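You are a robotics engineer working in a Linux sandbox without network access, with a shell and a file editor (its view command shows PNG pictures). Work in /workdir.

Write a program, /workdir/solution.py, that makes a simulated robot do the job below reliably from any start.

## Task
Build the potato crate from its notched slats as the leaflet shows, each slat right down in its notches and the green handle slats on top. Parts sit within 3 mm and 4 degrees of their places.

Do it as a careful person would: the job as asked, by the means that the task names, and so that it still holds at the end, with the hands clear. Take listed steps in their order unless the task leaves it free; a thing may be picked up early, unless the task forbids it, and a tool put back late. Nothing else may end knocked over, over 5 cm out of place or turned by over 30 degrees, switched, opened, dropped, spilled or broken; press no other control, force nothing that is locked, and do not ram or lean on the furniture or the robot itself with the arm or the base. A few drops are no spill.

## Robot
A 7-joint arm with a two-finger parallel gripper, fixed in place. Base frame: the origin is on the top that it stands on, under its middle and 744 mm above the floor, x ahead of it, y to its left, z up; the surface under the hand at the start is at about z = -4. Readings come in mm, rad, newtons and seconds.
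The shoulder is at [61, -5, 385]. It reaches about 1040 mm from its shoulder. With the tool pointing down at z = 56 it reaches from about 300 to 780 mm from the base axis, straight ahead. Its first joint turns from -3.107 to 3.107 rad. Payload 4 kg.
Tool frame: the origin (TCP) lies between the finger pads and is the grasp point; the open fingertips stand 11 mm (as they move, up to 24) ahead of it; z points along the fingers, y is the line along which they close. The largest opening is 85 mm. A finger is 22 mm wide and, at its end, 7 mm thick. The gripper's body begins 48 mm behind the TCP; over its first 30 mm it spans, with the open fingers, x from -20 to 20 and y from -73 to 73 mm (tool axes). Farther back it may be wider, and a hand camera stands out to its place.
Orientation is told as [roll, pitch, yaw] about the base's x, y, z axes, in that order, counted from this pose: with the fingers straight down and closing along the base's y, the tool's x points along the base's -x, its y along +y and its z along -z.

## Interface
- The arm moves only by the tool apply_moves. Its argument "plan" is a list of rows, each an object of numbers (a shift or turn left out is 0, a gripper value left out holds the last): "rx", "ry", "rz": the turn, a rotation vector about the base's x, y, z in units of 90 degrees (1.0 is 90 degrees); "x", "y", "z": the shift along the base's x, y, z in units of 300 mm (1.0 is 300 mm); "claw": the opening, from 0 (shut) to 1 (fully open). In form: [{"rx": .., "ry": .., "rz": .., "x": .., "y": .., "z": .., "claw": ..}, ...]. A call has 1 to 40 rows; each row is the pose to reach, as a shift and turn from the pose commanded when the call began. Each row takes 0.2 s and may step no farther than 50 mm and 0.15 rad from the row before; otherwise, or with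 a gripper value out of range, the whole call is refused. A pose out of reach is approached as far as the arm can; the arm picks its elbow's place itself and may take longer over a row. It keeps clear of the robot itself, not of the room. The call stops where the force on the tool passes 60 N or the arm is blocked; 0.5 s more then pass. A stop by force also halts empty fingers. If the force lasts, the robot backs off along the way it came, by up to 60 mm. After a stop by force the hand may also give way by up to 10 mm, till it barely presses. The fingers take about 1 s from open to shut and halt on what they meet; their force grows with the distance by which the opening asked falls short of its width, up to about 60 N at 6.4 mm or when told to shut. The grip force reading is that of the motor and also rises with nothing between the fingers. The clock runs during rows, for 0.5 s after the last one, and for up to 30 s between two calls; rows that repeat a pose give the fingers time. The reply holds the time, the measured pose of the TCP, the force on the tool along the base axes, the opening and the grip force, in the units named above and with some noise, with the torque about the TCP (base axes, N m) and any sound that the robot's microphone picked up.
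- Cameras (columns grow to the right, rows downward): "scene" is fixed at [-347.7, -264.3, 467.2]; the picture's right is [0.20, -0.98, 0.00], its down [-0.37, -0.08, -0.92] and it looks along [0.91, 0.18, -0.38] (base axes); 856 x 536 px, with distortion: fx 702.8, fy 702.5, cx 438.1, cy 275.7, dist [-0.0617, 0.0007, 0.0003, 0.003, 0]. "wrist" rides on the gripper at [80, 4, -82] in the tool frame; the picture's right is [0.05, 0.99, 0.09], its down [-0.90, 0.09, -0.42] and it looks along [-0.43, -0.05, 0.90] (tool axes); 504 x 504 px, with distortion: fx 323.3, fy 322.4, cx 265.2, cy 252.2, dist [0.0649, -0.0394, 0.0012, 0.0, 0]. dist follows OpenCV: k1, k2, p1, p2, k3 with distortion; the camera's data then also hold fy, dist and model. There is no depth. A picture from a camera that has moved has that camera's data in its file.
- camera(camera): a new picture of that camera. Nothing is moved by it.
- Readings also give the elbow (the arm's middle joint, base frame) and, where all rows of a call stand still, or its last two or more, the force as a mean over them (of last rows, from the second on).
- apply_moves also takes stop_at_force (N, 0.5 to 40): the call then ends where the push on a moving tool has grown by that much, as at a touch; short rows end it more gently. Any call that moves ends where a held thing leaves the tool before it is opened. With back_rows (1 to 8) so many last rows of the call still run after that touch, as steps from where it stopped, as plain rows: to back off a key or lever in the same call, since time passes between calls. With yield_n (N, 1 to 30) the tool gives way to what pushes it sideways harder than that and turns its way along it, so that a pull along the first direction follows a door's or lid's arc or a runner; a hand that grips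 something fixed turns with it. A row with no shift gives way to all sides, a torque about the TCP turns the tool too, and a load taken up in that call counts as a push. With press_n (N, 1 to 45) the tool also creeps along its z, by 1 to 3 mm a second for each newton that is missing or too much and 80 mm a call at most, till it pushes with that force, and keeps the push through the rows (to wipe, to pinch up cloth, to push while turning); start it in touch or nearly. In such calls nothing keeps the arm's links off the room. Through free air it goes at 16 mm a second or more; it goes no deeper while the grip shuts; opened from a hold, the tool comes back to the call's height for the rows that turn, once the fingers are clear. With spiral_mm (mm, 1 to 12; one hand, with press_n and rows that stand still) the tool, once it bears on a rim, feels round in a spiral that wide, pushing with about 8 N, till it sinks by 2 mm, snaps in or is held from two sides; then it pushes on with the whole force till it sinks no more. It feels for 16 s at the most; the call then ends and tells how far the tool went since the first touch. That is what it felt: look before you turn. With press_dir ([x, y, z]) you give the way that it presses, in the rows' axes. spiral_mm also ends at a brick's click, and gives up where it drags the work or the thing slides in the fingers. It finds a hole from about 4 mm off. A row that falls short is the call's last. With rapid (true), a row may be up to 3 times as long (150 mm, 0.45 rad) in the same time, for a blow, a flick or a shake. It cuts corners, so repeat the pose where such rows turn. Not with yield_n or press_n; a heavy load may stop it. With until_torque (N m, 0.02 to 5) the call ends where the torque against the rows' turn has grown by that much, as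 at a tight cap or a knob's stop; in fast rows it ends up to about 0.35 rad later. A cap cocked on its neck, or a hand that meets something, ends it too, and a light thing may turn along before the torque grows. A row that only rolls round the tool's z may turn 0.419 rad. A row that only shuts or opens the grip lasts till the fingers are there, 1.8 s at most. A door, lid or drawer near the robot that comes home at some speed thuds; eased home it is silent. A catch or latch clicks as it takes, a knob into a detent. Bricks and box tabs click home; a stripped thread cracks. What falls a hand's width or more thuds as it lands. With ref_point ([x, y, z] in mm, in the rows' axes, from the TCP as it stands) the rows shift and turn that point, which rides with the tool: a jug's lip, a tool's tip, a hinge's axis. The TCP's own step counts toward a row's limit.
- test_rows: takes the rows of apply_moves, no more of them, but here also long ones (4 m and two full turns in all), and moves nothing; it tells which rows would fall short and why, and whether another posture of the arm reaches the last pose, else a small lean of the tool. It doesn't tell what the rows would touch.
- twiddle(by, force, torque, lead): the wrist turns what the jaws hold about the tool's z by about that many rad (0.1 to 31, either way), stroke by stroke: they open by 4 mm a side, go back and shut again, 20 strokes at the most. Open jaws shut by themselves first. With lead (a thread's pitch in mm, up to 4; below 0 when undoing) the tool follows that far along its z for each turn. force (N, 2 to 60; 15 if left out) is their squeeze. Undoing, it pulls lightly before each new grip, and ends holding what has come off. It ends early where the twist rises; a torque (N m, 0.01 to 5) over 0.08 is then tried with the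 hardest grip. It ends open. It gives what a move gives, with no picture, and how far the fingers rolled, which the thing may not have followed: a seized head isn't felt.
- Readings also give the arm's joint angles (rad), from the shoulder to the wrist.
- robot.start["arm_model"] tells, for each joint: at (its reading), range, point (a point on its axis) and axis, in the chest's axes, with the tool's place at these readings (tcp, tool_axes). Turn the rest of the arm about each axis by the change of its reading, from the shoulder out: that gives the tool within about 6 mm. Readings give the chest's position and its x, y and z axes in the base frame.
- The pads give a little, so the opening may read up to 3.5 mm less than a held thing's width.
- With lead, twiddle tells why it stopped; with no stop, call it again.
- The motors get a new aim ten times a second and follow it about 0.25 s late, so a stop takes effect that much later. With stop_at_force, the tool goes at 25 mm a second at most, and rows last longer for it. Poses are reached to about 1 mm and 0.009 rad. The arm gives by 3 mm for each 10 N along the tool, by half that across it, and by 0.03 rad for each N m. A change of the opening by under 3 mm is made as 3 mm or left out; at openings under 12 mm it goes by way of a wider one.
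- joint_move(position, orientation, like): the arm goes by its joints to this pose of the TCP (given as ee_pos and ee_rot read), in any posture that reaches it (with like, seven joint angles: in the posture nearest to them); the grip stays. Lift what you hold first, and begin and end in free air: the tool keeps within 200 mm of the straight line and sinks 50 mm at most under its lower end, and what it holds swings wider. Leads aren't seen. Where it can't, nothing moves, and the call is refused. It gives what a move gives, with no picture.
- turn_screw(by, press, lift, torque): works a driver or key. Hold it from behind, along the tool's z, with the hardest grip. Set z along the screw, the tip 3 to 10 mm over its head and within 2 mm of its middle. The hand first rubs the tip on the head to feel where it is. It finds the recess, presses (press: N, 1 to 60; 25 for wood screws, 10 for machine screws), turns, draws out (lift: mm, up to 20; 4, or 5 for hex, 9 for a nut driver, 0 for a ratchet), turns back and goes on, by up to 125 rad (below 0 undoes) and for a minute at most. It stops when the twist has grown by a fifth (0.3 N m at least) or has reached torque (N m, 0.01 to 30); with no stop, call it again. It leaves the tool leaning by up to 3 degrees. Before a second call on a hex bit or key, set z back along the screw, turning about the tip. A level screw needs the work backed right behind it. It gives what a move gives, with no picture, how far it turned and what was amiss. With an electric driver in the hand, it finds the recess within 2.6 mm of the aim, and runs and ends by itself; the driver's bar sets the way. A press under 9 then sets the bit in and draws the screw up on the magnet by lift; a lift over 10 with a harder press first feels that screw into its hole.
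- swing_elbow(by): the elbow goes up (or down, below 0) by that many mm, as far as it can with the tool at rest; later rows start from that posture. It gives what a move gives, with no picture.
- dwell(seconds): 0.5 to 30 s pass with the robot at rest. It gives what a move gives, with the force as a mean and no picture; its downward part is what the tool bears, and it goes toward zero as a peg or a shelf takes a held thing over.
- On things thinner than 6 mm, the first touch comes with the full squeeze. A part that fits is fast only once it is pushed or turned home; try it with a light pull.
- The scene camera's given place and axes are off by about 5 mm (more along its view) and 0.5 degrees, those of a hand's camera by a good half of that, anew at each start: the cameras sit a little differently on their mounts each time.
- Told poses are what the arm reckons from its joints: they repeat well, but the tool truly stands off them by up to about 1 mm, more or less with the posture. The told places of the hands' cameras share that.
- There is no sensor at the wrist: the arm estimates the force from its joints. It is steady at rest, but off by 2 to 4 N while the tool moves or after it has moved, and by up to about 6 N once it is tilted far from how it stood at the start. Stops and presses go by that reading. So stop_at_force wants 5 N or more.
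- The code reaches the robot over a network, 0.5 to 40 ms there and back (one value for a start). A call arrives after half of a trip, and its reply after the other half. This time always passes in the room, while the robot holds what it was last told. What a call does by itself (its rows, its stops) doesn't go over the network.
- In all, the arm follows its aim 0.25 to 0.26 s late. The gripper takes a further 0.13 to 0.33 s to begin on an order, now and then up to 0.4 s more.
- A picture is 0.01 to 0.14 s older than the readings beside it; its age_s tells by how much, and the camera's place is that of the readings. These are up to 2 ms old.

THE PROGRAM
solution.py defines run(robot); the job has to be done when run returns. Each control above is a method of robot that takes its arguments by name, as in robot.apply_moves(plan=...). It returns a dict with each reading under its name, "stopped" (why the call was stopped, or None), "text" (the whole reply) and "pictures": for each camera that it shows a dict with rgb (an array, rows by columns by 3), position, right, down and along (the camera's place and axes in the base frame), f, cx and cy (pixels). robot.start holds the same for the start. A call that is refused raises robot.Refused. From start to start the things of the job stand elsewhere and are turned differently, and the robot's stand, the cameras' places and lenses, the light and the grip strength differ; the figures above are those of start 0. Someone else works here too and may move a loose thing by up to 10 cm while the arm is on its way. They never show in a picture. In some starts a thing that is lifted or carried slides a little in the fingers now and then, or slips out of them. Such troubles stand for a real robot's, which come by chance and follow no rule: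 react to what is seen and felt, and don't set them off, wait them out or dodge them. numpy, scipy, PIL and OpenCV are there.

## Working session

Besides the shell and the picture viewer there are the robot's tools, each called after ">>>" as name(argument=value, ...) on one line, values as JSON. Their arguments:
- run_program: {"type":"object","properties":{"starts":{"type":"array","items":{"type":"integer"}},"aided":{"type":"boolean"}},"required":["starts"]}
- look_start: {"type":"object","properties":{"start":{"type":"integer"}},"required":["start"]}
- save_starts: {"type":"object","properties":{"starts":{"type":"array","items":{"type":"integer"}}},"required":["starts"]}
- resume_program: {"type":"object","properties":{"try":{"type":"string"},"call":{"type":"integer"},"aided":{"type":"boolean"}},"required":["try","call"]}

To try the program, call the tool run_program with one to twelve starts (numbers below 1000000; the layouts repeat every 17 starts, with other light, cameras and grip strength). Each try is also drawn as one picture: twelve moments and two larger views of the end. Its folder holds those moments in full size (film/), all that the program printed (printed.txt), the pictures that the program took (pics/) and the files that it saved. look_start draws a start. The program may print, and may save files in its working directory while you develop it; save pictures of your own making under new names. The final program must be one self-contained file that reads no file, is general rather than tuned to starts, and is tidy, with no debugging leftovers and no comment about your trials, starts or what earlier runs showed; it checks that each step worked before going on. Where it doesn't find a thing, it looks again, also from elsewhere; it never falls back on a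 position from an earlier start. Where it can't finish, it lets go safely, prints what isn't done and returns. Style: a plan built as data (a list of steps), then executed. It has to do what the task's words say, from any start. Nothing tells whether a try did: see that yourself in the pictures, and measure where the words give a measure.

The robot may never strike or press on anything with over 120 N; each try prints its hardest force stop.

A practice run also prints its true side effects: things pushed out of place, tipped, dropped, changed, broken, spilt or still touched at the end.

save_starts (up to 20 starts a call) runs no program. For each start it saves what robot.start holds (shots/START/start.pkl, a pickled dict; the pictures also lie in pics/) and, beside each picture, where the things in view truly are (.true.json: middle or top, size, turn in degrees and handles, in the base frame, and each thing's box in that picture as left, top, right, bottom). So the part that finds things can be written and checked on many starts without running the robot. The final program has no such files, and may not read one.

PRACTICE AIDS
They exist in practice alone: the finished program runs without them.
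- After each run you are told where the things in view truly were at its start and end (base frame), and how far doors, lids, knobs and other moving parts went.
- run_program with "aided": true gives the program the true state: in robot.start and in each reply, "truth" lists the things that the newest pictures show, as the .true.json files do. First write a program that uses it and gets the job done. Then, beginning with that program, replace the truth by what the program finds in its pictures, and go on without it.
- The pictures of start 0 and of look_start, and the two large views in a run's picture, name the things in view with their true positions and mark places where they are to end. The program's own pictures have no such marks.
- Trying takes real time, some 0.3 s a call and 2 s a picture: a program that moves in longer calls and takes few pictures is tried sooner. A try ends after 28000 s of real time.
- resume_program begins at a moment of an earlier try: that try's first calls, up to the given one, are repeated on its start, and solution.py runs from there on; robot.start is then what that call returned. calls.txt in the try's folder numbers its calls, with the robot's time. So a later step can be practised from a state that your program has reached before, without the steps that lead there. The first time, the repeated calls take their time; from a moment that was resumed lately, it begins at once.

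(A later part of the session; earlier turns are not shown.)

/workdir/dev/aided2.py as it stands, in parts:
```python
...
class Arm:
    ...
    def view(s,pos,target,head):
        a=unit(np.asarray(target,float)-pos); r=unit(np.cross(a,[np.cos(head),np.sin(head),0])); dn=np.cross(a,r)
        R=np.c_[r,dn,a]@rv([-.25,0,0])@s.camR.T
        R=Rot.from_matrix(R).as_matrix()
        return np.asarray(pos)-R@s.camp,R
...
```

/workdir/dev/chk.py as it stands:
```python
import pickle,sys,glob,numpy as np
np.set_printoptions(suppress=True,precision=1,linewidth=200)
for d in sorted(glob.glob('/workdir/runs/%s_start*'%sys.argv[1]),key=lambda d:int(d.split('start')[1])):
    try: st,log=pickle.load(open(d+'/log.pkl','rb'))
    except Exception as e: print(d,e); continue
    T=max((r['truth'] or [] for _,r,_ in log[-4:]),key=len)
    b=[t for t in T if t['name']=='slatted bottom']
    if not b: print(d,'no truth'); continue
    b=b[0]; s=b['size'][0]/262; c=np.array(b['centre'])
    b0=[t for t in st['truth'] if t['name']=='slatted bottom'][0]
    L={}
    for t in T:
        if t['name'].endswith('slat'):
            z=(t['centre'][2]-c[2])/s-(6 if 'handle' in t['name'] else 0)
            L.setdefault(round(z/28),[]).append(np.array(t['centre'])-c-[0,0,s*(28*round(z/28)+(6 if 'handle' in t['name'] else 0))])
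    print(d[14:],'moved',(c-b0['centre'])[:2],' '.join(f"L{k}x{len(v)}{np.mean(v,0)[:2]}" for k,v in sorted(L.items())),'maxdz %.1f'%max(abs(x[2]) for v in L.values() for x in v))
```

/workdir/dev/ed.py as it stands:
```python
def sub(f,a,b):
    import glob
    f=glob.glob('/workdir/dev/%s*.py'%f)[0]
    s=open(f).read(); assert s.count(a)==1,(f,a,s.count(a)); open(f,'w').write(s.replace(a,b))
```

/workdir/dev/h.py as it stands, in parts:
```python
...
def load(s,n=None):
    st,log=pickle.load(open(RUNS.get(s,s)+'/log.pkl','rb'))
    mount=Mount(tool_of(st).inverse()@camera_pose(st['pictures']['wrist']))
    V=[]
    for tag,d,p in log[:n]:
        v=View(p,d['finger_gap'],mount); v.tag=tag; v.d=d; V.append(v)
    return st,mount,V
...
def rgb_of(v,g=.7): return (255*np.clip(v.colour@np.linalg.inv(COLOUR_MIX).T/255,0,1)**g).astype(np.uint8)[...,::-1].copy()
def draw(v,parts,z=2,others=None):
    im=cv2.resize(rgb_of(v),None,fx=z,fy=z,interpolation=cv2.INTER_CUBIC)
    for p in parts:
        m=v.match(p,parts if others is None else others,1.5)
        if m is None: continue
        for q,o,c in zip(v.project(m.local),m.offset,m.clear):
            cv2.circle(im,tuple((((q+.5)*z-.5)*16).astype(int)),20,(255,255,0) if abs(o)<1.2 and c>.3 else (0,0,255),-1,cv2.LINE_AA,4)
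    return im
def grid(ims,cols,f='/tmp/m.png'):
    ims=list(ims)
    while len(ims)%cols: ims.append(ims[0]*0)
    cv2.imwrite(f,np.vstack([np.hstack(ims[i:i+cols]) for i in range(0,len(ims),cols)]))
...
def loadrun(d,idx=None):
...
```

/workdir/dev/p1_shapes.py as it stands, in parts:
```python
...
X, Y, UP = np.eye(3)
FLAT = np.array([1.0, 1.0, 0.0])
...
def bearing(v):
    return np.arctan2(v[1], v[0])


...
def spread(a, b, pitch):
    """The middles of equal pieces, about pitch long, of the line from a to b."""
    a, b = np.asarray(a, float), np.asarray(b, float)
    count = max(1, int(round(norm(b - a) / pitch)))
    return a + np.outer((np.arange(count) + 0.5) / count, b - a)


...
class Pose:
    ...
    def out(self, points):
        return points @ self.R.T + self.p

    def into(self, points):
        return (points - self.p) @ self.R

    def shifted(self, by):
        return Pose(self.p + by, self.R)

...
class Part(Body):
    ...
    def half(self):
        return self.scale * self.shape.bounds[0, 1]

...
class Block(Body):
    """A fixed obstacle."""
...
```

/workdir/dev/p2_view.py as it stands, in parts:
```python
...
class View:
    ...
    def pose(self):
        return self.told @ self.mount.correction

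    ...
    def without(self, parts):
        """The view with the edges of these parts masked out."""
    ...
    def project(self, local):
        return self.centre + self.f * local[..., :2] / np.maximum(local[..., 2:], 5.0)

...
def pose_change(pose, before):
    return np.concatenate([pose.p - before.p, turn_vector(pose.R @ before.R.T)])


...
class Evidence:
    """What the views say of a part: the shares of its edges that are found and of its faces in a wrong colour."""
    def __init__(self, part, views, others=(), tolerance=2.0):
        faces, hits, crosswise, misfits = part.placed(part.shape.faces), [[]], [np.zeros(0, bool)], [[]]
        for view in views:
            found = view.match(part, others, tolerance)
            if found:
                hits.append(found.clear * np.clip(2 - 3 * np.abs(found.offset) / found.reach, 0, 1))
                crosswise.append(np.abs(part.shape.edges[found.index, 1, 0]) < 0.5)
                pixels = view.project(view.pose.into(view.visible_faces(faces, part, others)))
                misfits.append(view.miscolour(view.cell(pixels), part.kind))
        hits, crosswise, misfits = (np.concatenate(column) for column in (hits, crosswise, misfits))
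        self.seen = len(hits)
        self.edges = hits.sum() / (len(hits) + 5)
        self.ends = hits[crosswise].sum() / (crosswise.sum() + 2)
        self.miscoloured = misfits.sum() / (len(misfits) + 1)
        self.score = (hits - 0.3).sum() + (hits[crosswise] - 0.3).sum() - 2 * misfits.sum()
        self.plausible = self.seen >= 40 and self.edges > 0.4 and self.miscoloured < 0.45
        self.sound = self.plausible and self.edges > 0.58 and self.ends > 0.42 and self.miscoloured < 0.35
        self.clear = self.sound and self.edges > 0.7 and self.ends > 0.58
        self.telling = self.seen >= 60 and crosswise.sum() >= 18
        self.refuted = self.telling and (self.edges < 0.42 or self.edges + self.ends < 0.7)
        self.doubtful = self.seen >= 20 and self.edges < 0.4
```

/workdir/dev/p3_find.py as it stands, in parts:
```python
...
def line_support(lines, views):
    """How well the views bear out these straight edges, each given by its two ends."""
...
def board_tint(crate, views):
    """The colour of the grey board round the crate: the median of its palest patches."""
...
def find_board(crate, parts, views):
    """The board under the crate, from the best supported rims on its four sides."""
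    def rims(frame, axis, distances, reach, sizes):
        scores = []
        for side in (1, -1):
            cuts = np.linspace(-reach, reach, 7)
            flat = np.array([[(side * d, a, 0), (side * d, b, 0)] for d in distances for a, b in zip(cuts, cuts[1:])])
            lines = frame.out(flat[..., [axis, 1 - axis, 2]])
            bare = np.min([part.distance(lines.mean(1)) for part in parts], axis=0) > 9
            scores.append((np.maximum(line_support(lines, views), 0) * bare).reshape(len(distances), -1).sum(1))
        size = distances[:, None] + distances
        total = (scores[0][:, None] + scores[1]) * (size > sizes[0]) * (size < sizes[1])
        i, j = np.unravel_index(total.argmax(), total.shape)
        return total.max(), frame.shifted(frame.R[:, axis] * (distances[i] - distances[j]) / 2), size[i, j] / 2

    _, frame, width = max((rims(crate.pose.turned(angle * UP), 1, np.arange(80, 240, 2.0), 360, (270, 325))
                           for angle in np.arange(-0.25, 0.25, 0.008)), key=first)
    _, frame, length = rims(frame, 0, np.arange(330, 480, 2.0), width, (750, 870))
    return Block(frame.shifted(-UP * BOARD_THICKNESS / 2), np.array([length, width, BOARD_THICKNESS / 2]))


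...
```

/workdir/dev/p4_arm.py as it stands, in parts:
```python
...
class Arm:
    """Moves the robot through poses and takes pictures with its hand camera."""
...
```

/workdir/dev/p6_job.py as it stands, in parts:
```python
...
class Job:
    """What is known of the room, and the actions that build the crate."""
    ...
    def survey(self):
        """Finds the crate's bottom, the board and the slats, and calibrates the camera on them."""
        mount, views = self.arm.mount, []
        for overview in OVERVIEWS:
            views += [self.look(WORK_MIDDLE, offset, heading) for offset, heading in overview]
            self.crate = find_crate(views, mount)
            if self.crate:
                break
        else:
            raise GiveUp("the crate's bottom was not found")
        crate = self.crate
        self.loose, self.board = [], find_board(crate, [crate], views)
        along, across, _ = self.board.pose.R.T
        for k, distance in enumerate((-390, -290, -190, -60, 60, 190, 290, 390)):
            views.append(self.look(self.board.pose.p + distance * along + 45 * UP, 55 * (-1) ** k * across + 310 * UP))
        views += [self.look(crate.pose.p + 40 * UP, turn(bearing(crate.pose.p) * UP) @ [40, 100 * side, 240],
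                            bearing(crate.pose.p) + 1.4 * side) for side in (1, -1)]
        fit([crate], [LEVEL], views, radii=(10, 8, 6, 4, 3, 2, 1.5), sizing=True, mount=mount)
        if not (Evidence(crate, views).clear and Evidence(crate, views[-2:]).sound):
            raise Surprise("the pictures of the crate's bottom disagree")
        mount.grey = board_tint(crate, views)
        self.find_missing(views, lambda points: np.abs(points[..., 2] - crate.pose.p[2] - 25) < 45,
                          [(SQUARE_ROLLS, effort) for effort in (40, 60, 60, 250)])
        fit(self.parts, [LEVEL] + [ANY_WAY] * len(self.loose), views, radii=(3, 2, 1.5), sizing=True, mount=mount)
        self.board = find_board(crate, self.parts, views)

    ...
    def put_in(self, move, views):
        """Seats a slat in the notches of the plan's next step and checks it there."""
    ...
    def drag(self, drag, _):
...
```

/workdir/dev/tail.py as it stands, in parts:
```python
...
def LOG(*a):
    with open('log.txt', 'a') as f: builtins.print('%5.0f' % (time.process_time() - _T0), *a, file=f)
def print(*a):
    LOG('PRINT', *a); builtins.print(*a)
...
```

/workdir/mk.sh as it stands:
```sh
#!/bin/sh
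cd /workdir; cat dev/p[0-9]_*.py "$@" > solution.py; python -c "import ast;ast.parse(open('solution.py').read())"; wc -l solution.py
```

```bash
cd /workdir && python - <<'E'
exec(open('/workdir/dev/ed.py').read())
sub('p3','''four sides."""
''','''four sides."""
    views = [view.without(parts) for view in views]

''')
sub('p3',"scores.append((np.maximum(line_support(lines, views), 0) * bare)","scores.append((np.sqrt(np.maximum(line_support(lines, views), 0)) * bare)")
sub('p6','''        mount.grey = board_tint(crate, views)
''','''        mount.grey, self.board = board_tint(crate, views), find_board(crate, [crate], views)
''')
E
cat > dev/t7.py <<'E'
exec(open('/workdir/dev/h.py').read())
for d in sys.argv[1:]:
    d=os.path.basename(d)
    V=loadrun(d,range(15)); P=V[14].parts; c=P[0]; vs=[V[k] for k in range(14)]; print(d,end='')
    B=[t for t in max((v.d['truth'] for v in vs[:4]),key=len) if 'board' in t['name']][0]
    for b in (find_board(c,[c],vs[:4]),find_board(c,[c],vs),find_board(c,P,vs)): print('   ',b.pose.into(np.array(B['centre']))[:2].round(),(2*b.half[:2]-B['size'][:2]).round(),round((np.degrees(bearing(b.pose.R[:,0]))-B['yaw']+90)%180-90),end='')
    S=P+[Block(b.pose.shifted(-3*UP),b.half-3*FLAT)]
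    print(' x%.2f'%min(Evidence(p,vs,S).ends for p in P))
E
ls -d runs/01[02]_start* | OMP_NUM_THREADS=1 xargs -n 8 -P 2 python dev/t7.py | cut -c1-170
```

```text
012_start12    [5. 0.] [-2.  1.] 0    [2. 1.] [ 4. -1.] 0    [2. 0.] [0. 1.] 0 x0.61
012_start13    [-13.  -1.] [-31.  -3.] 0    [-0.  0.] [-1. -1.] 0    [-0.  0.] [-1. -1.] 0 x0.64
012_start14    [30. -1.] [-53.   0.] 0    [3. 0.] [ 1. -2.] 0    [ 2. -1.] [-1.  0.] 0 x0.57
012_start15    [20.  1.] [-41.  -1.] 0    [18.  1.] [-41.  -1.] 0    [18.  1.] [-41.  -1.] 0 x0.59
012_start16    [24.  0.] [-43.   0.] 0    [24. -1.] [-43.  -2.] 0    [-0.  0.] [1. 0.] 0 x0.60
012_start17    [14.  1.] [27. -1.] 0    [-0.  0.] [-1. -3.] 0    [ 1. -1.] [-3. -1.] 0 x0.43
012_start8    [17. -1.] [-30.   0.] 0    [ 8. -0.] [-16.  -2.] 0    [15. -0.] [-30.  -2.] 0 x0.54
012_start9    [-0.  0.] [-5.  0.] 0    [-0. -1.] [-1. -2.] 0    [-0. -1.] [-1. -2.] 0 x0.60
010_start2    [-1.  0.] [-7.  0.] 0    [ 3. -1.] [ 5. -2.] 0    [ 2. -1.] [ 3. -2.] 0 x0.60
010_start3    [ 1. -0.] [-3.  1.] 0    [ 0. -1.] [-1. -1.] 0    [ 0. -0.] [-1.  1.] 0 x0.53
010_start4    [-4.  0.] [-10.  -1.] 0    [-0.  0.] [-2. -1.] 0    [-0.  0.] [-2. -1.] 0 x0.65
010_start5    [13. -0.] [-24.  -1.] 0    [-0. -0.] [ 2. -1.] 0    [-0. -0.] [ 2. -1.] 0 x0.61
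010_start6    [1. 1.] [-4.  0.] 0    [1. 1.] [0. 0.] 0    [1. 1.] [0. 0.] 0 x0.56
010_start7    [-1. -1.] [-2.  1.] 0    [0. 0.] [ 0. -1.] 0    [ 1. -1.] [-2.  1.] 0 x0.63
012_start10    [-23.  -0.] [-50.  -2.] 0    [1. 1.] [-2. -4.] 0    [1. 1.] [-2. -4.] 0 x0.57
012_start11    [-2.  1.] [-7. -2.] 0    [ 0. -1.] [-3. -2.] 0    [ 0. -1.] [-3. -2.] 0 x0.67
```

```bash
cd /workdir && cat > dev/t9.py <<'E'
exec(open('/workdir/dev/h.py').read())
ims=[]
V=loadrun('012_start17',range(15)); P=V[14].parts
h=[p for p in P if abs(p.pose.R[2,1])>.9][0]; v=V[10]; q=v.project(v.pose.into(h.pose.out(X*(100*np.sign(-h.pose.R[:,0]@h.pose.p)))))*5
ims.append(cv2.getRectSubPix(draw(v,[h],5,P),(500,500),tuple(q)))
for d in ('012_start15','012_start8'):
    V=loadrun(d,range(15)); P=V[14].parts; vs=[V[k] for k in range(14)]; b=find_board(P[0],P,vs)
    e=b.pose.out(np.array([[1,1,1],[1,-1,1]])*b.half); v=V[11]; im=rgb_of(v)
    for q in v.project(v.pose.into(spread(*e,20))): cv2.circle(im,tuple(q.astype(int)),2,(0,0,255),-1)
    ims.append(im[:500,:500])
grid(ims,3)
E
OMP_NUM_THREADS=1 python dev/t9.py
```

```text
(no output)
```

View /tmp/m.png

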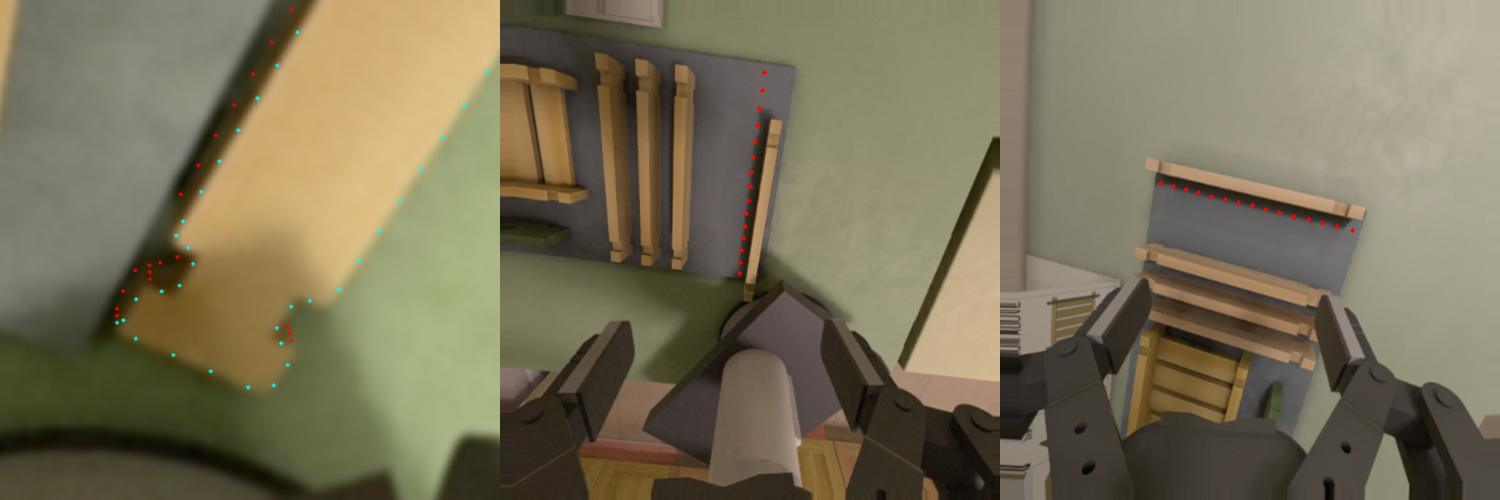

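```bash
cd /workdir && python - <<'E'
exec(open('/workdir/dev/ed.py').read())
sub('p2','''        self.sound = self.plausible and self.edges > 0.58 and self.ends > 0.42 and self.miscoloured < 0.35
''','''        self.sound = (self.plausible and self.edges > 0.58 and self.ends > max(0.33, 1 - self.edges)
                      and self.miscoloured < 0.35)
''')
E
cat > dev/drops.py <<'E'


# ---- development only: lets go of carried slats at random, to practise the recovery
_follow = Arm.follow
_rng = [None]
def _f(self, poses, **o):
    j = self.robot.job
    if _rng[0] is None: _rng[0] = np.random.default_rng(int(abs(self.robot.start['pictures']['wrist']['cx']) * 1000))
    if j.load and getattr(j, '_carrying', False) and _rng[0].random() < 0.33:
        j._carrying = False
        k = int(_rng[0].integers(0, len(poses))); at = max(0, k - 8)
        if at: _follow(self, poses[:at])
        rows = [dict(zip(("x", "y", "z", "rx", "ry", "rz"), (pose_change(p, self.pose) / np.repeat([300, np.pi / 2], 3)).tolist())) for p in poses[at:k + 4]]
        rows[k - at]['claw'] = min(1, (self.gap + 14) / 85)
        LOG('FORCED DROP', j.load.slat.kind, k, len(poses))
        self.robot.apply_moves(plan=rows); self.robot.apply_moves(plan=[{'z': .1}]); self.readings = self.robot.apply_moves(plan=[{'claw': 0}])
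        return False
    j._carrying = False
    return _follow(self, poses, **o)
Arm.follow = _f
_carry = Job.carry
def _cr(self, *a):
    self._carrying = True
    return _carry(self, *a)
Job.carry = _cr
def print(*a):
    LOG('PRINT', *a)
    if not a[0].startswith('Look'): builtins.print(*a)
E
cat > dev/ev.sh <<'E'
#!/bin/sh
# one line of events a run
for d in $(ls -d /workdir/runs/$1_start* | sort -t t -k3 -n); do printf "%s: " $(basename $d); grep -E "FORCED|> (put_down|drag|put_in|find_crate)|PRINT|Error" $d/log.txt | sed -E 's/^ *[0-9]+ //; s/FORCED DROP (.).*/D\1/; s/> put_down P\[ *[-0-9.]+ +[-0-9.]+ +([0-9]+).*/aside\1/; s/> drag.*/DRAG/; s/> put_in.*/i/; s/PRINT Looking again: the slat slipped.*/s/; s/PRINT Looking again: (.*)\./[\1]/; s/PRINT //' | uniq -c | sed -E 's/^ *1 //; s/^ *([0-9]+) /\1x/' | tr '\n' ' ' | cut -c1-900; echo; done
E
chmod +x dev/ev.sh; ./mk.sh dev/tail.py dev/drops.py
```

```text
1674 solution.py
```

>>> run_program(starts=[18,19,20,21,22,34], aided=true)

```text
start 18: the program ran to its end; ended at 573 s after 345 calls; force stops 0; side effects: none; picture: runs/013_start18/film.png
truly, at the start (base frame, mm): slatted bottom middle [510.0, 15.0, 24.0], turned -36.0 degrees; short slat middle [259.0, 199.0, 24.0], turned 54.0 degrees; short slat middle [303.0, 178.0, 24.0], turned 46.0 degrees; long slat middle [722.0, -277.0, 24.0], turned -126.0 degrees; long slat middle [710.0, -207.0, 24.0], turned -124.0 degrees; short slat middle [331.0, 147.0, 24.0], turned 54.0 degrees; short slat middle [366.0, 121.0, 24.0], turned 54.0 degrees; long slat middle [676.0, -142.0, 24.0], turned 54.0 degrees; long slat middle [641.0, -116.0, 24.0], turned 54.0 degrees; handle slat middle [223.0, 226.0, 30.0], turned 54.0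 degrees; handle slat middle [432.0, -91.0, 30.0], turned -36.0 degrees; leaflet middle [664.0, 214.0, 123.0], turned -38.0 degrees; crate parts board middle [493.0, -8.0, -4.0], turned -36.0 degrees
truly, at the end (base frame, mm): slatted bottom middle [511.0, 15.0, 24.0], turned -36.0 degrees; short slat middle [426.0, 78.0, 107.0], turned 54.0 degrees; short slat middle [426.0, 78.0, 52.0], turned 54.0 degrees; long slat middle [469.0, -43.0, 135.0], turned -36.0 degrees; long slat middle [555.0, 72.0, 135.0], turned 144.0 degrees; short slat middle [597.0, -48.0, 107.0], turned 54.0 degrees; short slat middle [597.0, -48.0, 52.0], turned 54.0 degrees; long slat middle [469.0, -42.0, 80.0], turned -36.0 degrees; long slat middle [554.0, 73.0, 80.0], turned -36.0 degrees; handle slat middle [426.0, 77.0, 169.0], turned 54.0 degrees; handle slat middle [598.0, -48.0, 169.0], turned 54.0 degrees; crate parts board middle [493.0, -8.0, -4.0], turned -36.0 degrees; leaflet middle [664.0, 214.0, 123.0], turned -38.0 degrees
The crate is built.

start 19: the program ran to its end; ended at 2580 s after 1080 calls; force stops 0; side effects: crate slat41 on the floor; crate slat41 was dropped, not set down; picture: runs/013_start19/film.png
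truly, at the start (base frame, mm): slatted bottom middle [513.0, 24.0, 31.0], turned -32.0 degrees; short slat middle [271.0, 217.0, 31.0], turned 56.0 degrees; short slat middle [308.0, 193.0, 31.0], turned 56.0 degrees; long slat middle [778.0, -158.0, 31.0], turned 56.0 degrees; long slat middle [741.0, -133.0, 31.0], turned 56.0 degrees; short slat middle [345.0, 168.0, 31.0], turned 56.0 degrees; short slat middle [382.0, 143.0, 31.0], turned 56.0 degrees; long slat middle [704.0, -108.0, 31.0], turned 56.0 degrees; long slat middle [667.0, -84.0, 31.0], turned 56.0 degrees; handle slat middle [234.0, 242.0, 37.0], turned 56.0 degrees; handle slat middle [455.0, -69.0, 37.0], turned -34.0 degrees; crate parts board middle [515.0, 19.0, 4.0], turned -34.0 degrees; leaflet middle [665.0, 262.0, 131.0], turned -37.0 degrees
truly, at the end (base frame, mm): slatted bottom middle [515.0, 24.0, 31.0], turned -32.0 degrees; short slat middle [427.0, 79.0, 113.0], turned 57.0 degrees; short slat middle [602.0, -32.0, 113.0], turned -123.0 degrees; long slat middle [562.0, 108.0, 96.0], turned 52.0 degrees; long slat middle [477.0, -35.0, 86.0], turned -32.0 degrees; short slat middle [427.0, 80.0, 58.0], turned 57.0 degrees; short slat middle [602.0, -32.0, 58.0], turned 57.0 degrees; long slat middle [552.0, 83.0, 86.0], turned 147.0 degrees; handle slat middle [234.0, 242.0, 37.0], turned 56.0 degrees; handle slat middle [480.0, -235.0, 26.0], turned -28.0 degrees; crate parts board middle [515.0, 19.0, 4.0], turned -34.0 degrees; leaflet middle [666.0, 263.0, 131.0], turned -37.0 degrees
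Stopped: too many attempts have failed. Not done: long slat of layer 4, long slat of layer 4, handle slat of layer 5, handle slat of layer 5.

start 20: the program ran to its end; ended at 926 s after 541 calls; force stops 0; side effects: crate slat41 is still touched; crate slat40 was dropped, not set down; crate slat41 was dropped, not set down; picture: runs/013_start20/film.png
truly, at the start (base frame, mm): slatted bottom middle [536.0, 41.0, 27.0], turned -133.0 degrees; short slat middle [759.0, 250.0, 27.0], turned -49.0 degrees; short slat middle [725.0, 220.0, 27.0], turned -49.0 degrees; long slat middle [215.0, -196.0, 27.0], turned -79.0 degrees; long slat middle [295.0, -116.0, 27.0], turned -49.0 degrees; short slat middle [691.0, 191.0, 27.0], turned -49.0 degrees; short slat middle [658.0, 161.0, 27.0], turned -49.0 degrees; long slat middle [329.0, -87.0, 27.0], turned -49.0 degrees; long slat middle [363.0, -57.0, 27.0], turned -49.0 degrees; handle slat middle [793.0, 279.0, 33.0], turned -49.0 degrees; handle slat middle [433.0, 144.0, 33.0], turned -139.0 degrees; leaflet middle [700.0, -144.0, 127.0], turned -137.0 degrees
truly, at the end (base frame, mm): slatted bottom middle [537.0, 41.0, 27.0], turned -133.0 degrees; short slat middle [608.0, 115.0, 109.0], turned -43.0 degrees; short slat middle [466.0, -36.0, 109.0], turned -43.0 degrees; long slat middle [588.0, -8.0, 136.0], turned 47.0 degrees; long slat middle [588.0, -8.0, 81.0], turned 47.0 degrees; short slat middle [608.0, 116.0, 54.0], turned -43.0 degrees; short slat middle [466.0, -35.0, 54.0], turned -43.0 degrees; long slat middle [486.0, 88.0, 81.0], turned 47.0 degrees; long slat middle [486.0, 88.0, 380.0], turned -133.0 degrees; handle slat middle [793.0, 279.0, 33.0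], turned -49.0 degrees; handle slat middle [433.0, 144.0, 33.0], turned -139.0 degrees; crate parts board middle [503.0, 64.0, 0.0], turned -139.0 degrees; leaflet middle [700.0, -144.0, 127.0], turned -137.0 degrees
Stopped: it found no way there; nothing moved. Not done: long slat of layer 4, handle slat of layer 5, handle slat of layer 5.

start 21: the program ran to its end; ended at 582 s after 352 calls; force stops 0; side effects: none; picture: runs/013_start21/film.png
truly, at the start (base frame, mm): slatted bottom middle [513.0, 131.0, 27.0], turned -128.0 degrees; short slat middle [703.0, 378.0, 27.0], turned -38.0 degrees; short slat middle [676.0, 343.0, 27.0], turned -38.0 degrees; long slat middle [280.0, -93.0, 27.0], turned -45.0 degrees; long slat middle [324.0, -67.0, 27.0], turned -38.0 degrees; short slat middle [649.0, 308.0, 27.0], turned -38.0 degrees; short slat middle [622.0, 272.0, 27.0], turned -38.0 degrees; long slat middle [351.0, -32.0, 27.0], turned -38.0 degrees; long slat middle [378.0, 3.0, 27.0], turned -38.0 degrees; handle slat middle [730.0, 413.0, 33.0], turned -38.0 degrees; handle slat middle [405.0, 214.0, 33.0], turned -128.0 degrees; leaflet middle [713.0, -13.0, 126.0], turned -126.0 degrees
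truly, at the end (base frame, mm): slatted bottom middle [514.0, 132.0, 27.0], turned -128.0 degrees; short slat middle [582.0, 218.0, 112.0], turned -38.0 degrees; short slat middle [448.0, 47.0, 112.0], turned -38.0 degrees; long slat middle [457.0, 178.0, 140.0], turned 52.0 degrees; long slat middle [572.0, 88.0, 140.0], turned 52.0 degrees; short slat middle [581.0, 218.0, 55.0], turned -38.0 degrees; short slat middle [448.0, 47.0, 55.0], turned -38.0 degrees; long slat middle [457.0, 177.0, 83.0], turned 52.0 degrees; long slat middle [572.0, 88.0, 83.0], turned 52.0 degrees; handle slat middle [582.0, 218.0, 175.0], turned -38.0 degrees; handle slat middle [448.0, 47.0, 175.0], turned 142.0 degrees; leaflet middle [713.0, -13.0, 126.0], turned -126.0 degrees; crate parts board middle [490.0, 149.0, -1.0], turned -128.0 degrees
The crate is built.

start 22: the program ran to its end; ended at 1167 s after 672 calls; force stops 0; side effects: crate slat50 is still touched; crate slat41 was dropped, not set down; crate slat50 was dropped, not set down; picture: runs/013_start22/film.png
truly, at the start (base frame, mm): slatted bottom middle [548.0, -26.0, 33.0], turned -35.0 degrees; short slat middle [305.0, 146.0, 33.0], turned 55.0 degrees; short slat middle [340.0, 122.0, 33.0], turned 55.0 degrees; long slat middle [841.0, -231.0, 33.0], turned 38.0 degrees; long slat middle [744.0, -200.0, 33.0], turned 55.0 degrees; short slat middle [374.0, 97.0, 33.0], turned 55.0 degrees; short slat middle [409.0, 73.0, 33.0], turned 55.0 degrees; long slat middle [710.0, -175.0, 33.0], turned 55.0 degrees; long slat middle [655.0, -160.0, 33.0], turned -121.0 degrees; handle slat middle [270.0, 171.0, 39.0], turned 55.0 degrees; handle slat middle [471.0, -135.0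, 39.0], turned -35.0 degrees; crate parts board middle [532.0, -49.0, 4.0], turned -35.0 degrees
truly, at the end (base frame, mm): slatted bottom middle [550.0, -26.0, 33.0], turned -35.0 degrees; short slat middle [458.0, 39.0, 122.0], turned 55.0 degrees; short slat middle [643.0, -92.0, 122.0], turned 55.0 degrees; long slat middle [594.0, 36.0, 152.0], turned -35.0 degrees; long slat middle [506.0, -89.0, 92.0], turned 145.0 degrees; short slat middle [457.0, 39.0, 63.0], turned 55.0 degrees; short slat middle [643.0, -92.0, 63.0], turned 55.0 degrees; long slat middle [594.0, 36.0, 92.0], turned -35.0 degrees; long slat middle [506.0, -89.0, 152.0], turned 145.0 degrees; handle slat middle [491.0, -310.0, 377.0], turned -35.0 degrees; handle slat middle [643.0, -93.0, 188.0], turned 55.0 degrees
Stopped: it found no way there; nothing moved. Not done: handle slat of layer 5.

start 34: the program ran to its end; ended at 956 s after 551 calls; force stops 0; side effects: none; picture: runs/013_start34/film.png
truly, at the start (base frame, mm): slatted bottom middle [535.0, 64.0, 30.0], turned -129.0 degrees; short slat middle [783.0, 271.0, 30.0], turned -48.0 degrees; short slat middle [751.0, 242.0, 30.0], turned -48.0 degrees; long slat middle [203.0, -195.0, 3.0], turned 129.0 degrees; long slat middle [324.0, -135.0, 30.0], turned 146.0 degrees; short slat middle [700.0, 242.0, 30.0], turned 127.0 degrees; short slat middle [686.0, 184.0, 30.0], turned -48.0 degrees; long slat middle [370.0, -59.0, 30.0], turned -48.0 degrees; long slat middle [402.0, -30.0, 30.0], turned -48.0 degrees; handle slat middle [816.0, 300.0, 36.0], turned -48.0 degrees; handle slat middle [463.0, 171.0, 36.0], turned -138.0 degrees
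truly, at the end (base frame, mm): slatted bottom middle [536.0, 63.0, 30.0], turned -129.0 degrees; short slat middle [605.0, 148.0, 116.0], turned -39.0 degrees; short slat middle [466.0, -24.0, 116.0], turned -39.0 degrees; long slat middle [478.0, 109.0, 145.0], turned -129.0 degrees; long slat middle [593.0, 15.0, 145.0], turned -129.0 degrees; short slat middle [605.0, 149.0, 59.0], turned 141.0 degrees; short slat middle [466.0, -23.0, 59.0], turned -39.0 degrees; long slat middle [478.0, 109.0, 87.0], turned 51.0 degrees; long slat middle [594.0, 16.0, 87.0], turned 51.0 degrees; handle slat middle [466.0, -24.0, 180.0], turned -39.0 degrees; handle slat middle [605.0, 148.0, 180.0], turned -39.0 degrees; leaflet middle [708.0, -127.0, 128.0], turned -138.0 degrees; crate parts board middle [536.0, 90.0, 1.0], turned -138.0 degrees
The crate is built.
```

```bash
cd /workdir && dev/ev.sh 013; python dev/chk.py 013
```

```text
013_start18: i Ds s 2xi Ds s aside85 2xi Dl s 2xi Dl s 6xi The crate is built. 

013_start19: aside25 3xi Dl s i Dl s DRAG aside125 3xi Ds s aside91 3xi Dl s 4xaside125 Dl s 4xaside125 Dl s 2xaside125 Dl s aside125 Dl s 2xaside125 Dl s 5xaside125 Dl s 2xaside125 Dl s 15x[the hand was held up on its way] Stopped: too many attempts have failed. Not done: long slat of layer 4, long slat of layer 4, handle slat of layer 5, handle slat of layer 5. 

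013_start20: i Ds s 2xi Ds s 2xi Dl s aside16 i Dl s aside122 Dl s i Dl s 5xi aside122 Dl s aside122 [a part (long) is not where it was] aside122 Dl s aside122 [a part (long) is not where it was] i Dl s aside122 i Stopped: it found no way there; nothing moved. Not done: long slat of layer 4, handle slat of layer 5, handle slat of layer 5. 

013_start21: 4xi s 3xi s aside21 aside90 Ds s 3xi Dl s 3xi The crate is built. 

013_start22: aside21 2xi Ds s 6xi Dl s i Dl s i aside136 Dl s aside136 i Dl s aside136 Dl s aside136 3xi Dh s 2xDRAG aside99 Dh s [the slat has moved] aside99 Dh s aside99 aside27 Dh s aside99 Dh s aside99 aside27 Stopped: it found no way there; nothing moved. Not done: handle slat of layer 5. 

013_start34: aside24 2xi [a part (handle) is not where it was] i s 5xi aside130 [a part (long) is not where it was] aside130 [a part (long) is not where it was] aside130 Dl s aside130 Dl s aside130 2xi aside94 Dh s aside94 aside24 Dh s aside94 i The crate is built. 

013_start18 moved [1. 0.] L1x2[0.5 0. ] L2x2[0.5 0.5] L3x2[0.5 0. ] L4x2[ 1.  -0.5] L5x2[ 1.  -0.5] maxdz 0.4
013_start19 moved [2. 0.] L-28x1[-147. -838.] L0x2[-158.   -20.5] L1x2[-0.5  0. ] L2x3[15.3 28. ] L3x2[-0.5 -0.5] maxdz 10.8
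013_start20 moved [1. 0.] L0x2[ 76.  170.5] L1x2[ 0.  -0.5] L2x2[ 0. -1.] L3x3[-34.   92.7] L4x1[ 51. -49.] maxdz 12.2
013_start21 moved [1. 1.] L1x2[0.5 0.5] L2x2[0.5 0.5] L3x2[1.  0.5] L4x2[0.5 1. ] L5x2[1.  0.5] maxdz 0.9
013_start22 moved [2. 0.] L1x2[ 0.  -0.5] L2x3[-36.  -83.7] L3x2[ 0.5 -0.5] L4x2[ 0.  -0.5] L5x1[ 93. -67.] maxdz 1.0
013_start34 moved [ 1. -1.] L1x2[-0.5  0. ] L2x2[ 0.  -0.5] L3x2[-0.5 -1. ] L4x2[-0.5 -1. ] L5x2[-0.5 -1. ] maxdz 1.0
```

```bash
cd /workdir && grep -nE "> pick|FORCED|< measure|< release|< lower|> drag" runs/013_start19/log.txt | sed -E 's/way_out.*goal/goal/; s/ \[v.*//; s/array//g; s/, crate.*//' | awk -F: '$1>560' | head -24 | cut -c1-200; grep -n -B7 "held up" runs/013_start19/log.txt | head -18 | cut -c1-220
```

```text
562:   64 < release short[428.1  79.7 113. ] yaw-122.6 up[0. 0. 1.]
587:   64 > pick Move(slat=long[ 780.  -159.6   31.2] yaw-124.2 up[-0.01  0.01  1.  ], grip=faces1 lean0.07 pitch0.00 tcp[20.  0. 12.] open32 cost1.4, goal=P[553.8  82.6 140.1])
596:   64 FORCED DROP long 13 20
638:  107 > pick Move(slat=long[ 629.4 -346.1  125.4] yaw-11.9 up[-1. -0.  0.], grip=faces1 lean0.00 pitch-0.75 tcp[20.  0. 12.] open30 cost3.4, goal=P[ 332.5 -144.1  125.6])
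650:  107 < measure_load (([ 20.29,  -0.15, -11.98]), ([ 0. , -0.4, -0.1]), 'nominal', ([ 20.  ,   0.  , -12.15]), <n51 e0.78 x0.81 c0.00>
655:  107 < lower True
659:  107 < release long[ 332.  -144.3  127.3] yaw14.1 up[-1. -0. -0.]
673:  141 > pick Move(slat=long[ 332.4 -145.1  125.6] yaw30.2 up[-1. -0. -0.], grip=faces0 lean0.00 pitch-0.25 tcp[20.  0. 21.] open59 cost3.5, goal=P[ 332.5 -144.1  125.6])
686:  141 < measure_load (([20.5 , 21.05, -0.4 ]), ([ 0. ,  0.2, -0.5]), 'nominal', ([20.  , 20.95, -0.  ]), <n178 e0.68 x0.63 c0.00>
691:  141 < lower True
695:  141 < release long[ 332.3 -144.5  128.1] yaw43.0 up[-1. -0. -0.]
710:  176 > pick Move(slat=long[ 332.6 -144.6  125.5] yaw-30.3 up[-1. -0. -0.], grip=faces0 lean0.00 pitch-0.25 tcp[20.  0. 21.] open59 cost3.1, goal=P[ 332.5 -144.1  125.6])
723:  176 < measure_load (([20.64, 20.94, -0.15]), ([ 0. ,  0.1, -0.3]), 'nominal', ([20.  , 20.95, -0.  ]), <n178 e0.64 x0.60 c0.00>
728:  176 < lower True
732:  176 < release long[ 332.7 -143.5  127.9] yaw-162.8 up[-1.  0.  0.]
748:  210 > pick Move(slat=long[ 331.7 -144.3  125.5] yaw-29.7 up[-1. -0. -0.], grip=faces0 lean0.00 pitch-0.50 tcp[20.  0. 21.] open59 cost3.1, goal=P[ 332.5 -144.1  125.6])
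758:  210 FORCED DROP long 12 29
798:  227 > pick Move(slat=long[ 344.2 -130.3   11.4] yaw-102.5 up[-0.06  1.    0.  ], grip=faces0 lean0.00 pitch-0.25 tcp[20.  0. 21.] open59 cost1.5, goal=P[ 332.5 -144.1  125.6])
810:  227 < measure_load (([19.77, 20.97, -0.28]), ([-0. , -0.2, -0.4]), 'nominal', ([20.  , 20.95, -0.  ]), <n175 e0.65 x0.59 c0.00>
815:  227 < lower True
819:  227 < release long[ 332.  -143.4  127.9] yaw-139.2 up[-1.    0.01  0.  ]
834:  260 > pick Move(slat=long[ 331.5 -144.2  125.6] yaw-52.6 up[-1.  0. -0.], grip=faces0 lean0.00 pitch-0.50 tcp[20.  0. 21.] open59 cost3.3, goal=P[ 332.5 -144.1  125.6])
847:  260 < measure_load (([20.24, 21.54, -0.3 ]), ([ 0. ,  0.1, -0. ]), 'nominal', ([20.  , 21.48, -0.  ]), <n186 e0.72 x0.68 c0.00>
852:  260 < lower True
1559-  932 < count_seated 6
1560-  932     #849 apply 12 [143.3, 284.2, 311.1] F [-2.  3.  3.] gap 85.2 q [ 1.2  0.2 -0.1  2.   0.   1.1  0.1] t 2116.1  
1561-  932     #850 picture v242
1562-  932     #851 apply 8 [81.4, 236.5, 337.5] F [-2.  3.  2.] gap 85.2 q [ 1.5 -0.1 -0.2  2.2  0.2  1.  -0.2] t 2118.0  
1563-  932     #852 apply 2 [81.6, 236.3, 399.7] F [-2.  5.  2.] gap 85.2 q [ 1.5 -0.2 -0.2  2.1  0.2  1.2 -0.1] t 2118.9  
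1564-  932     #853 joint 0 [480.0, -0.1, 400.4] F [-3.  4.  2.] gap 85.2 q [ 0.   0.3  0.   1.5 -0.   1.3  0. ] t 2123.4  
1565-  932     #854 apply 21 [96.0, 214.9, 344.5] F [-2.  0.  3.] gap 85.2 q [ 0.5 -0.4 -0.8  2.3 -0.1  1.   0.4] t 2127.9  
1566:  932 PRINT Looking again: the hand was held up on its way.
--
1586-  935 < count_seated 6
1587-  935     #866 apply 8 [143.2, 284.4, 310.1] F [-2.  3.  3.] gap 85.2 q [ 0.9  0.2 -0.5  2.   0.1  1.1 -0. ] t 2149.5  
1588-  935     #867 picture v247
1589-  935     #868 apply 8 [81.6, 236.8, 337.7] F [-2.  3.  2.] gap 85.2 q [ 1.  -0.2 -0.6  2.2  0.2  1.  -0.1] t 2151.5  
1590-  935     #869 apply 2 [82.3, 236.5, 399.7] F [-2.  2.  1.] gap 85.2 q [ 1.  -0.2 -0.6  2.1  0.1  1.2  0.1] t 2152.4  
1591-  935     #870 joint 0 [480.1, 0.7, 399.8] F [-2.  3.  2.] gap 85.2 q [ 0.   0.3  0.   1.6 -0.   1.3  0. ] t 2155.7  
1592-  935     #871 apply 21 [97.1, 212.6, 345.1] F [-1.  2.  1.] gap 85.2 q [ 0.5 -0.4 -0.8  2.3 -0.1  1.   0.4] t 2160.1  
1593:  935 PRINT Looking again: the hand was held up on its way.
--
```

```bash
cd /workdir && for s in 20 22; do grep -B9 "PRINT Stopped" runs/013_start$s/log.txt | cut -c1-150; done
```

```text
   53     #531 apply 22 [407.6, 255.0, 275.9] F [-1. -1. -1.] gap 41.2 q [ 1.   0.5  0.6  1.8 -0.4  1.  -2. ] t 904.4  
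   53     #532 apply 18 [400.5, 259.8, 114.6] F [ 1. -2. -2.] gap 41.2 q [-0.   1.5  0.   2.4 -2.1  1.7  0.7] t 909.5  
   53     #533 picture v154
   53   refit long [-0.4  0.4 -0. ] (long[435.5 321.5 121.6] yaw120.8 up[-1.  0.  0.], <n373 e0.83 x0.79 c0.00>)
   53     #534 apply 7 [426.0, 306.3, 102.2] F [ 1. -2. -1.] gap 41.2 q [ 0.1  1.5 -0.1  2.3 -2.3  1.7  0.6] t 912.5  
   53     #535 apply 1 [426.0, 306.3, 102.4] F [ 1. -2. -0.] gap 13.6 q [ 0.1  1.5 -0.1  2.3 -2.3  1.7  0.6] t 914.2  
   53     #536 apply 22 [449.8, 240.7, 165.2] F [-0. -1. -2.] gap 13.6 q [ 0.   0.8 -0.8  1.9 -2.3 -0.8  0.7] t 919.6  
   53     #537 apply 18 [499.0, 101.5, 200.4] F [-0. -1. -2.] gap 13.6 q [-0.7  1.  -1.4  2.  -1.9 -1.   2.7] t 923.7  
   53     #538 apply 5 [499.0, 101.5, 399.7] F [-0. -1. -2.] gap 13.6 q [-0.7  0.9 -1.8  1.6 -2.2 -1.4  2.9] t 925.2  
   53 PRINT Stopped: it found no way there; nothing moved. Not done: long slat of layer 4, handle slat of layer 5, handle slat of layer 5.
   76     #663 apply 14 [439.6, -339.3, 125.1] F [-1.  3.  0.] gap 42.4 q [-0.9  1.3  0.4  0.8 -0.8  1.8 -0.4] t 1151.7  
   76     #664 picture v192
   76   refit handle [0.1 0.  0. ] (handle[ 441.8 -276.    99.7] yaw-169.0 up[-1. -0.  0.], <n391 e0.86 x0.78 c0.00>)
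   76     #665 apply 7 [441.3, -299.3, 87.3] F [ 0. -1.  2.] gap 42.4 q [-0.8  1.3  0.4  1.  -0.8  1.7 -0.3] t 1154.7  
   76     #666 apply 1 [441.1, -299.5, 87.4] F [-0. -1.  2.] gap 14.7 q [-0.8  1.3  0.4  1.  -0.8  1.7 -0.3] t 1156.4  
   76 > put_down P[ 490.8 -310.3   27.4] [array([ 0.,  0., 20.])]
   76     #667 apply 22 [499.7, -317.7, 97.6] F [-0.  2.  0.] gap 14.7 q [-0.2  1.   0.6  2.3 -2.7  0.9  2.4] t 1162.2  
   76     #668 apply 1 [501.8, -317.1, 97.6] F [-0.  0. -0.] gap 14.7 q [-0.2  1.   0.6  2.2 -2.7  0.9  2.4] t 1162.9  
   76     #669 apply 8 [500.9, -316.7, 399.9] F [ 1. -0. -1.] gap 14.7 q [-1.3  0.3 -0.8  2.  -2.4 -0.3  2.5] t 1166.2  
   76 PRINT Stopped: it found no way there; nothing moved. Not done: handle slat of layer 5.
```

View /workdir/runs/013_start19/film.png

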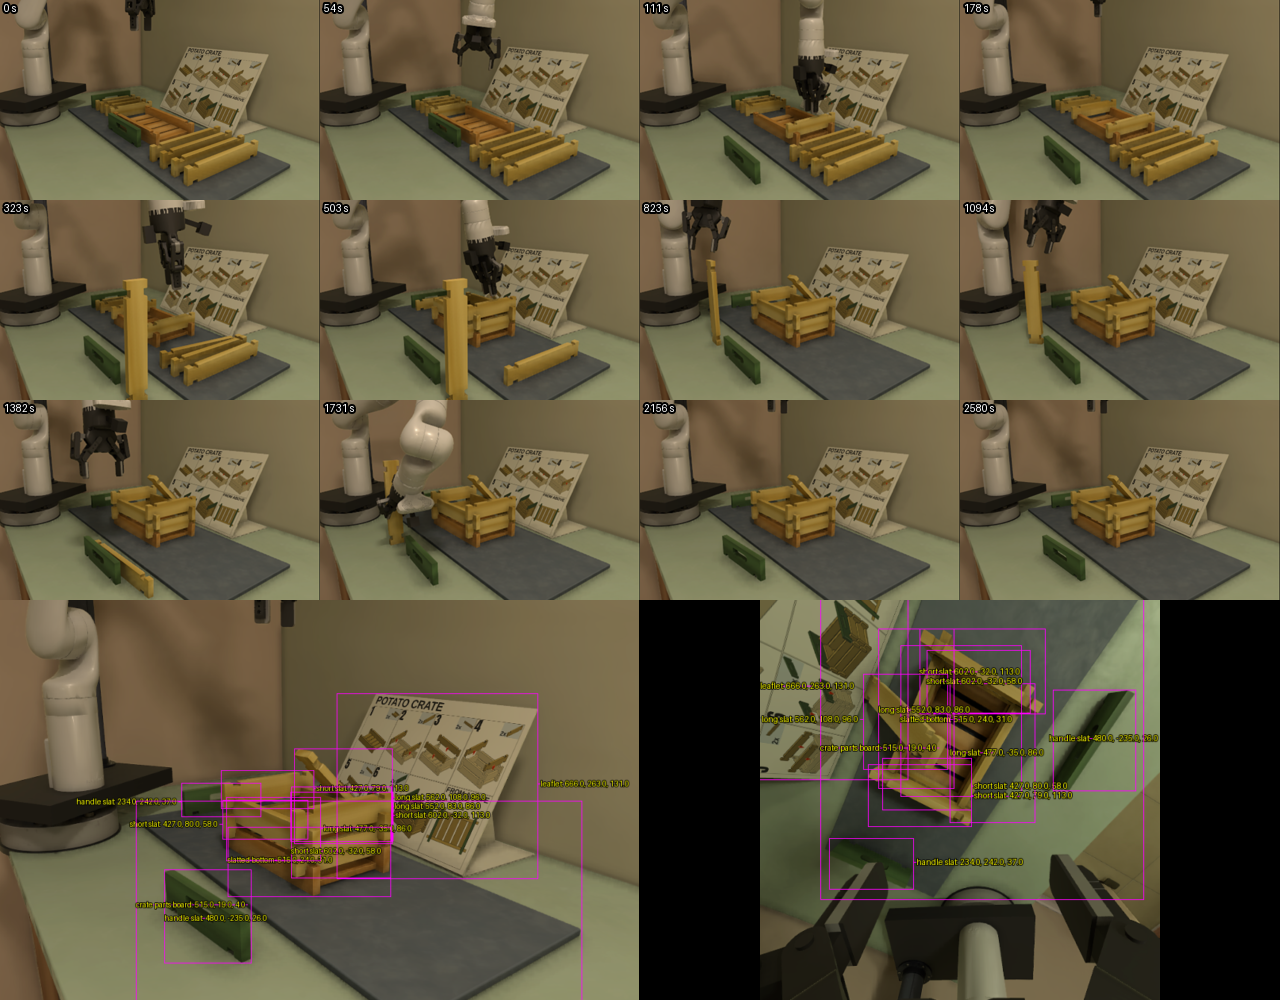

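```bash
cd /workdir && for s in 34 20; do grep -B34 "PRINT Looking again: a part (long)" runs/013_start$s/log.txt | sed -E 's/way_out.*goal/goal/; s/ \[v.*//; s/array//g; s/, crate.*//; s/ t [0-9.]+ / /; s/stopped in row.*/STOP/' | grep -E -A12 "< measure" | grep -v "> \|< lower" | cut -c1-140 | head -22; done
```

```text
   25 < measure_load (([-20.28,  20.16,   0.43]), ([-0. , -0.2, -0.5]), 'nominal', ([-20.  ,  20.13,   0.  ]), <n0 e0.00 x0.00 c0.00>
   25     #228 apply 1 [536.8, 417.6, 179.0] F [ 2.  0. -1.] gap 45.3 q [ 0.9  1.2  0.3  2.2 -0.  -1.5 -0.3]  
   25     #229 apply 13 [536.6, 417.8, 151.6] F [-0. -2.  6.] gap 45.3 q [ 0.9  1.2  0.3  2.1 -0.  -1.5 -0.3]  
   25     #230 apply 1 [536.7, 417.7, 151.5] F [-0. -1.  3.] gap 45.3 q [ 0.9  1.2  0.3  2.1 -0.  -1.5 -0.3]  
   25     #231 apply 1 [536.7, 417.6, 151.4] F [ 1. -0.  0.] gap 56.4 q [ 0.9  1.2  0.3  2.1 -0.  -1.5 -0.3]  
   25     #232 apply 4 [496.3, 381.1, 162.7] F [ 1.  0. -0.] gap 56.4 q [ 0.9  1.2  0.3  2.3 -0.  -1.7 -0.3]  thud
   25 < release long[552.  430.9 131.2] yaw-97.6 up[-1.  0. -0.]
   25     #233 apply 20 [464.5, 483.8, 299.6] F [-1. -0. -1.] gap 56.4 q [ 1.2  0.8  0.   1.1  0.5  1.3 -0.4]  
   25     #234 apply 1 [464.5, 483.7, 299.4] F [-1. -0. -1.] gap 85.2 q [ 1.2  0.8  0.   1.1  0.5  1.3 -0.4]  
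--
   28 < measure_load (([17.67, 19.46,  0.08]), ([ 0. ,  0.2, -3.3]), 'nominal', ([20. , 20.7, -0. ]), <n153 e0.71 x0.75 c0.00>
   28     #265 apply 1 [285.6, 209.4, 141.0] F [ 1. -1. -3.] gap 45.3 q [ 1.1  1.2 -0.1  1.4  0.4  1.6  0.1]  
   28     #266 apply 13 [285.3, 209.7, 112.6] F [0. 1. 5.] gap 45.3 q [ 1.1  1.2 -0.1  1.4  0.4  1.6  0.1]  
   28     #267 apply 1 [285.2, 209.4, 112.7] F [0. 1. 1.] gap 45.3 q [ 1.1  1.2 -0.1  1.4  0.4  1.6  0.1]  
   28     #268 apply 1 [285.0, 209.5, 112.6] F [ 1.  0. -2.] gap 56.1 q [ 1.1  1.2 -0.1  1.4  0.4  1.6  0.1]  
   28     #269 apply 4 [287.0, 258.5, 134.9] F [ 1. -1. -2.] gap 56.4 q [ 1.1  1.3 -0.1  1.2  0.4  1.8  0.2]  
   28 < release long[284.1 190.  130.4] yaw9.9 up[-1.  0.  0.]
   28     #270 apply 19 [208.3, 241.3, 304.8] F [-0.  0. -2.] gap 56.1 q [ 1.3  0.2 -0.2  2.1  0.5  1.1 -0.8]  
   28     #271 apply 1 [208.3, 241.3, 304.8] F [-0.  0. -2.] gap 85.2 q [ 1.3  0.2 -0.2  2.1  0.5  1.1 -0.8]  
   35 < measure_load (([19.89, 20.07, -0.13]), ([ 0. ,  0.3, -2.2]), 'nominal', ([20.  , 20.95, -0.  ]), <n121 e0.71 x0.67 c0.00>
   35     #381 apply 1 [424.2, 337.2, 131.2] F [ 0. -0. -1.] gap 42.9 q [1.4 1.4 0.2 1.2 0.8 1.6 0.6]  
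   35     #382 apply 14 [423.8, 335.4, 102.4] F [-0. -2.  0.] gap 42.9 q [1.4 1.5 0.2 1.1 0.8 1.6 0.6] STOP
   35     #383 apply 1 [423.9, 335.5, 104.8] F [ 1. -1. -2.] gap 42.9 q [1.4 1.5 0.2 1.1 0.8 1.6 0.6]  
   35     #384 apply 1 [423.9, 335.6, 104.8] F [ 1. -1. -2.] gap 53.6 q [1.4 1.5 0.2 1.1 0.8 1.6 0.6]  
   35     #385 apply 4 [389.1, 376.4, 116.3] F [ 0. -1. -1.] gap 53.6 q [1.4 1.5 0.2 1.  0.8 1.7 0.6]  
   35 < release long[437.2 320.3 124.6] yaw101.1 up[-1.    0.01  0.  ]
   35     #386 apply 22 [363.7, 370.1, 248.8] F [-2. -0. -1.] gap 53.6 q [ 1.1  0.6 -0.   1.6  0.4  1.   0.1]  
   35     #387 apply 6 [350.3, 366.5, 302.0] F [-0. -1. -1.] gap 53.6 q [ 1.3  0.6  0.1  1.6  0.4  1.2 -0.4]  
--
   46 < measure_load (([-22.6 ,  21.32,   0.67]), ([ 0. , -0. ,  0.3]), 'nominal', ([-20.  ,  20.95,   0.  ]), <n228 e0.73 x0.71 c0.00>
   46     #449 apply 1 [417.9, 324.3, 172.9] F [ 0. -0. -3.] gap 42.9 q [ 0.9  1.4 -0.7  2.1  1.9  2.  -3.1]  
   46     #450 apply 13 [417.9, 325.4, 171.0] F [-0. -1. -2.] gap 42.9 q [ 0.9  1.4 -0.7  2.1  2.   2.  -3.1]  
   46     #451 apply 1 [417.0, 324.2, 173.0] F [ 0. -1. -2.] gap 42.9 q [ 0.9  1.4 -0.7  2.1  1.9  2.  -3.1]  
   46     #452 picture v130
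   46 < measure_load (([-22.66,  21.23,   0.67]), ([ 0. , -0.1,  0.3]), 'nominal', ([-20.  ,  20.95,   0.  ]), <n210 e0.67 x0.71 c0.00>
   46     #453 apply 1 [417.0, 324.2, 173.0] F [ 0. -1. -1.] gap 53.6 q [ 0.9  1.4 -0.7  2.1  1.9  2.  -3.1]  
   46     #454 apply 4 [417.0, 324.3, 172.9] F [ 0. -1. -1.] gap 53.6 q [ 0.9  1.4 -0.7  2.1  1.9  2.  -3.1]  
   46 < release long[438.  322.1 150.2] yaw-137.4 up[-1.    0.01 -0.01]
   46     #455 apply 6 [417.0, 324.2, 400.7] F [ 0. -1. -2.] gap 53.6 q [ 0.9  0.6 -0.7  2.1  1.6  1.7 -2.6]  
   46     #456 joint 0 [480.5, -0.0, 400.0] F [-1. -2. -2.] gap 53.6 q [-0.   0.3 -0.   1.5  0.   1.3 -0. ]  
   46     #457 apply 18 [350.1, 368.7, 327.0] F [-1. -0. -2.] gap 53.6 q [ 1.   0.6 -0.4  1.5  0.7  1.4 -0.6]  
```

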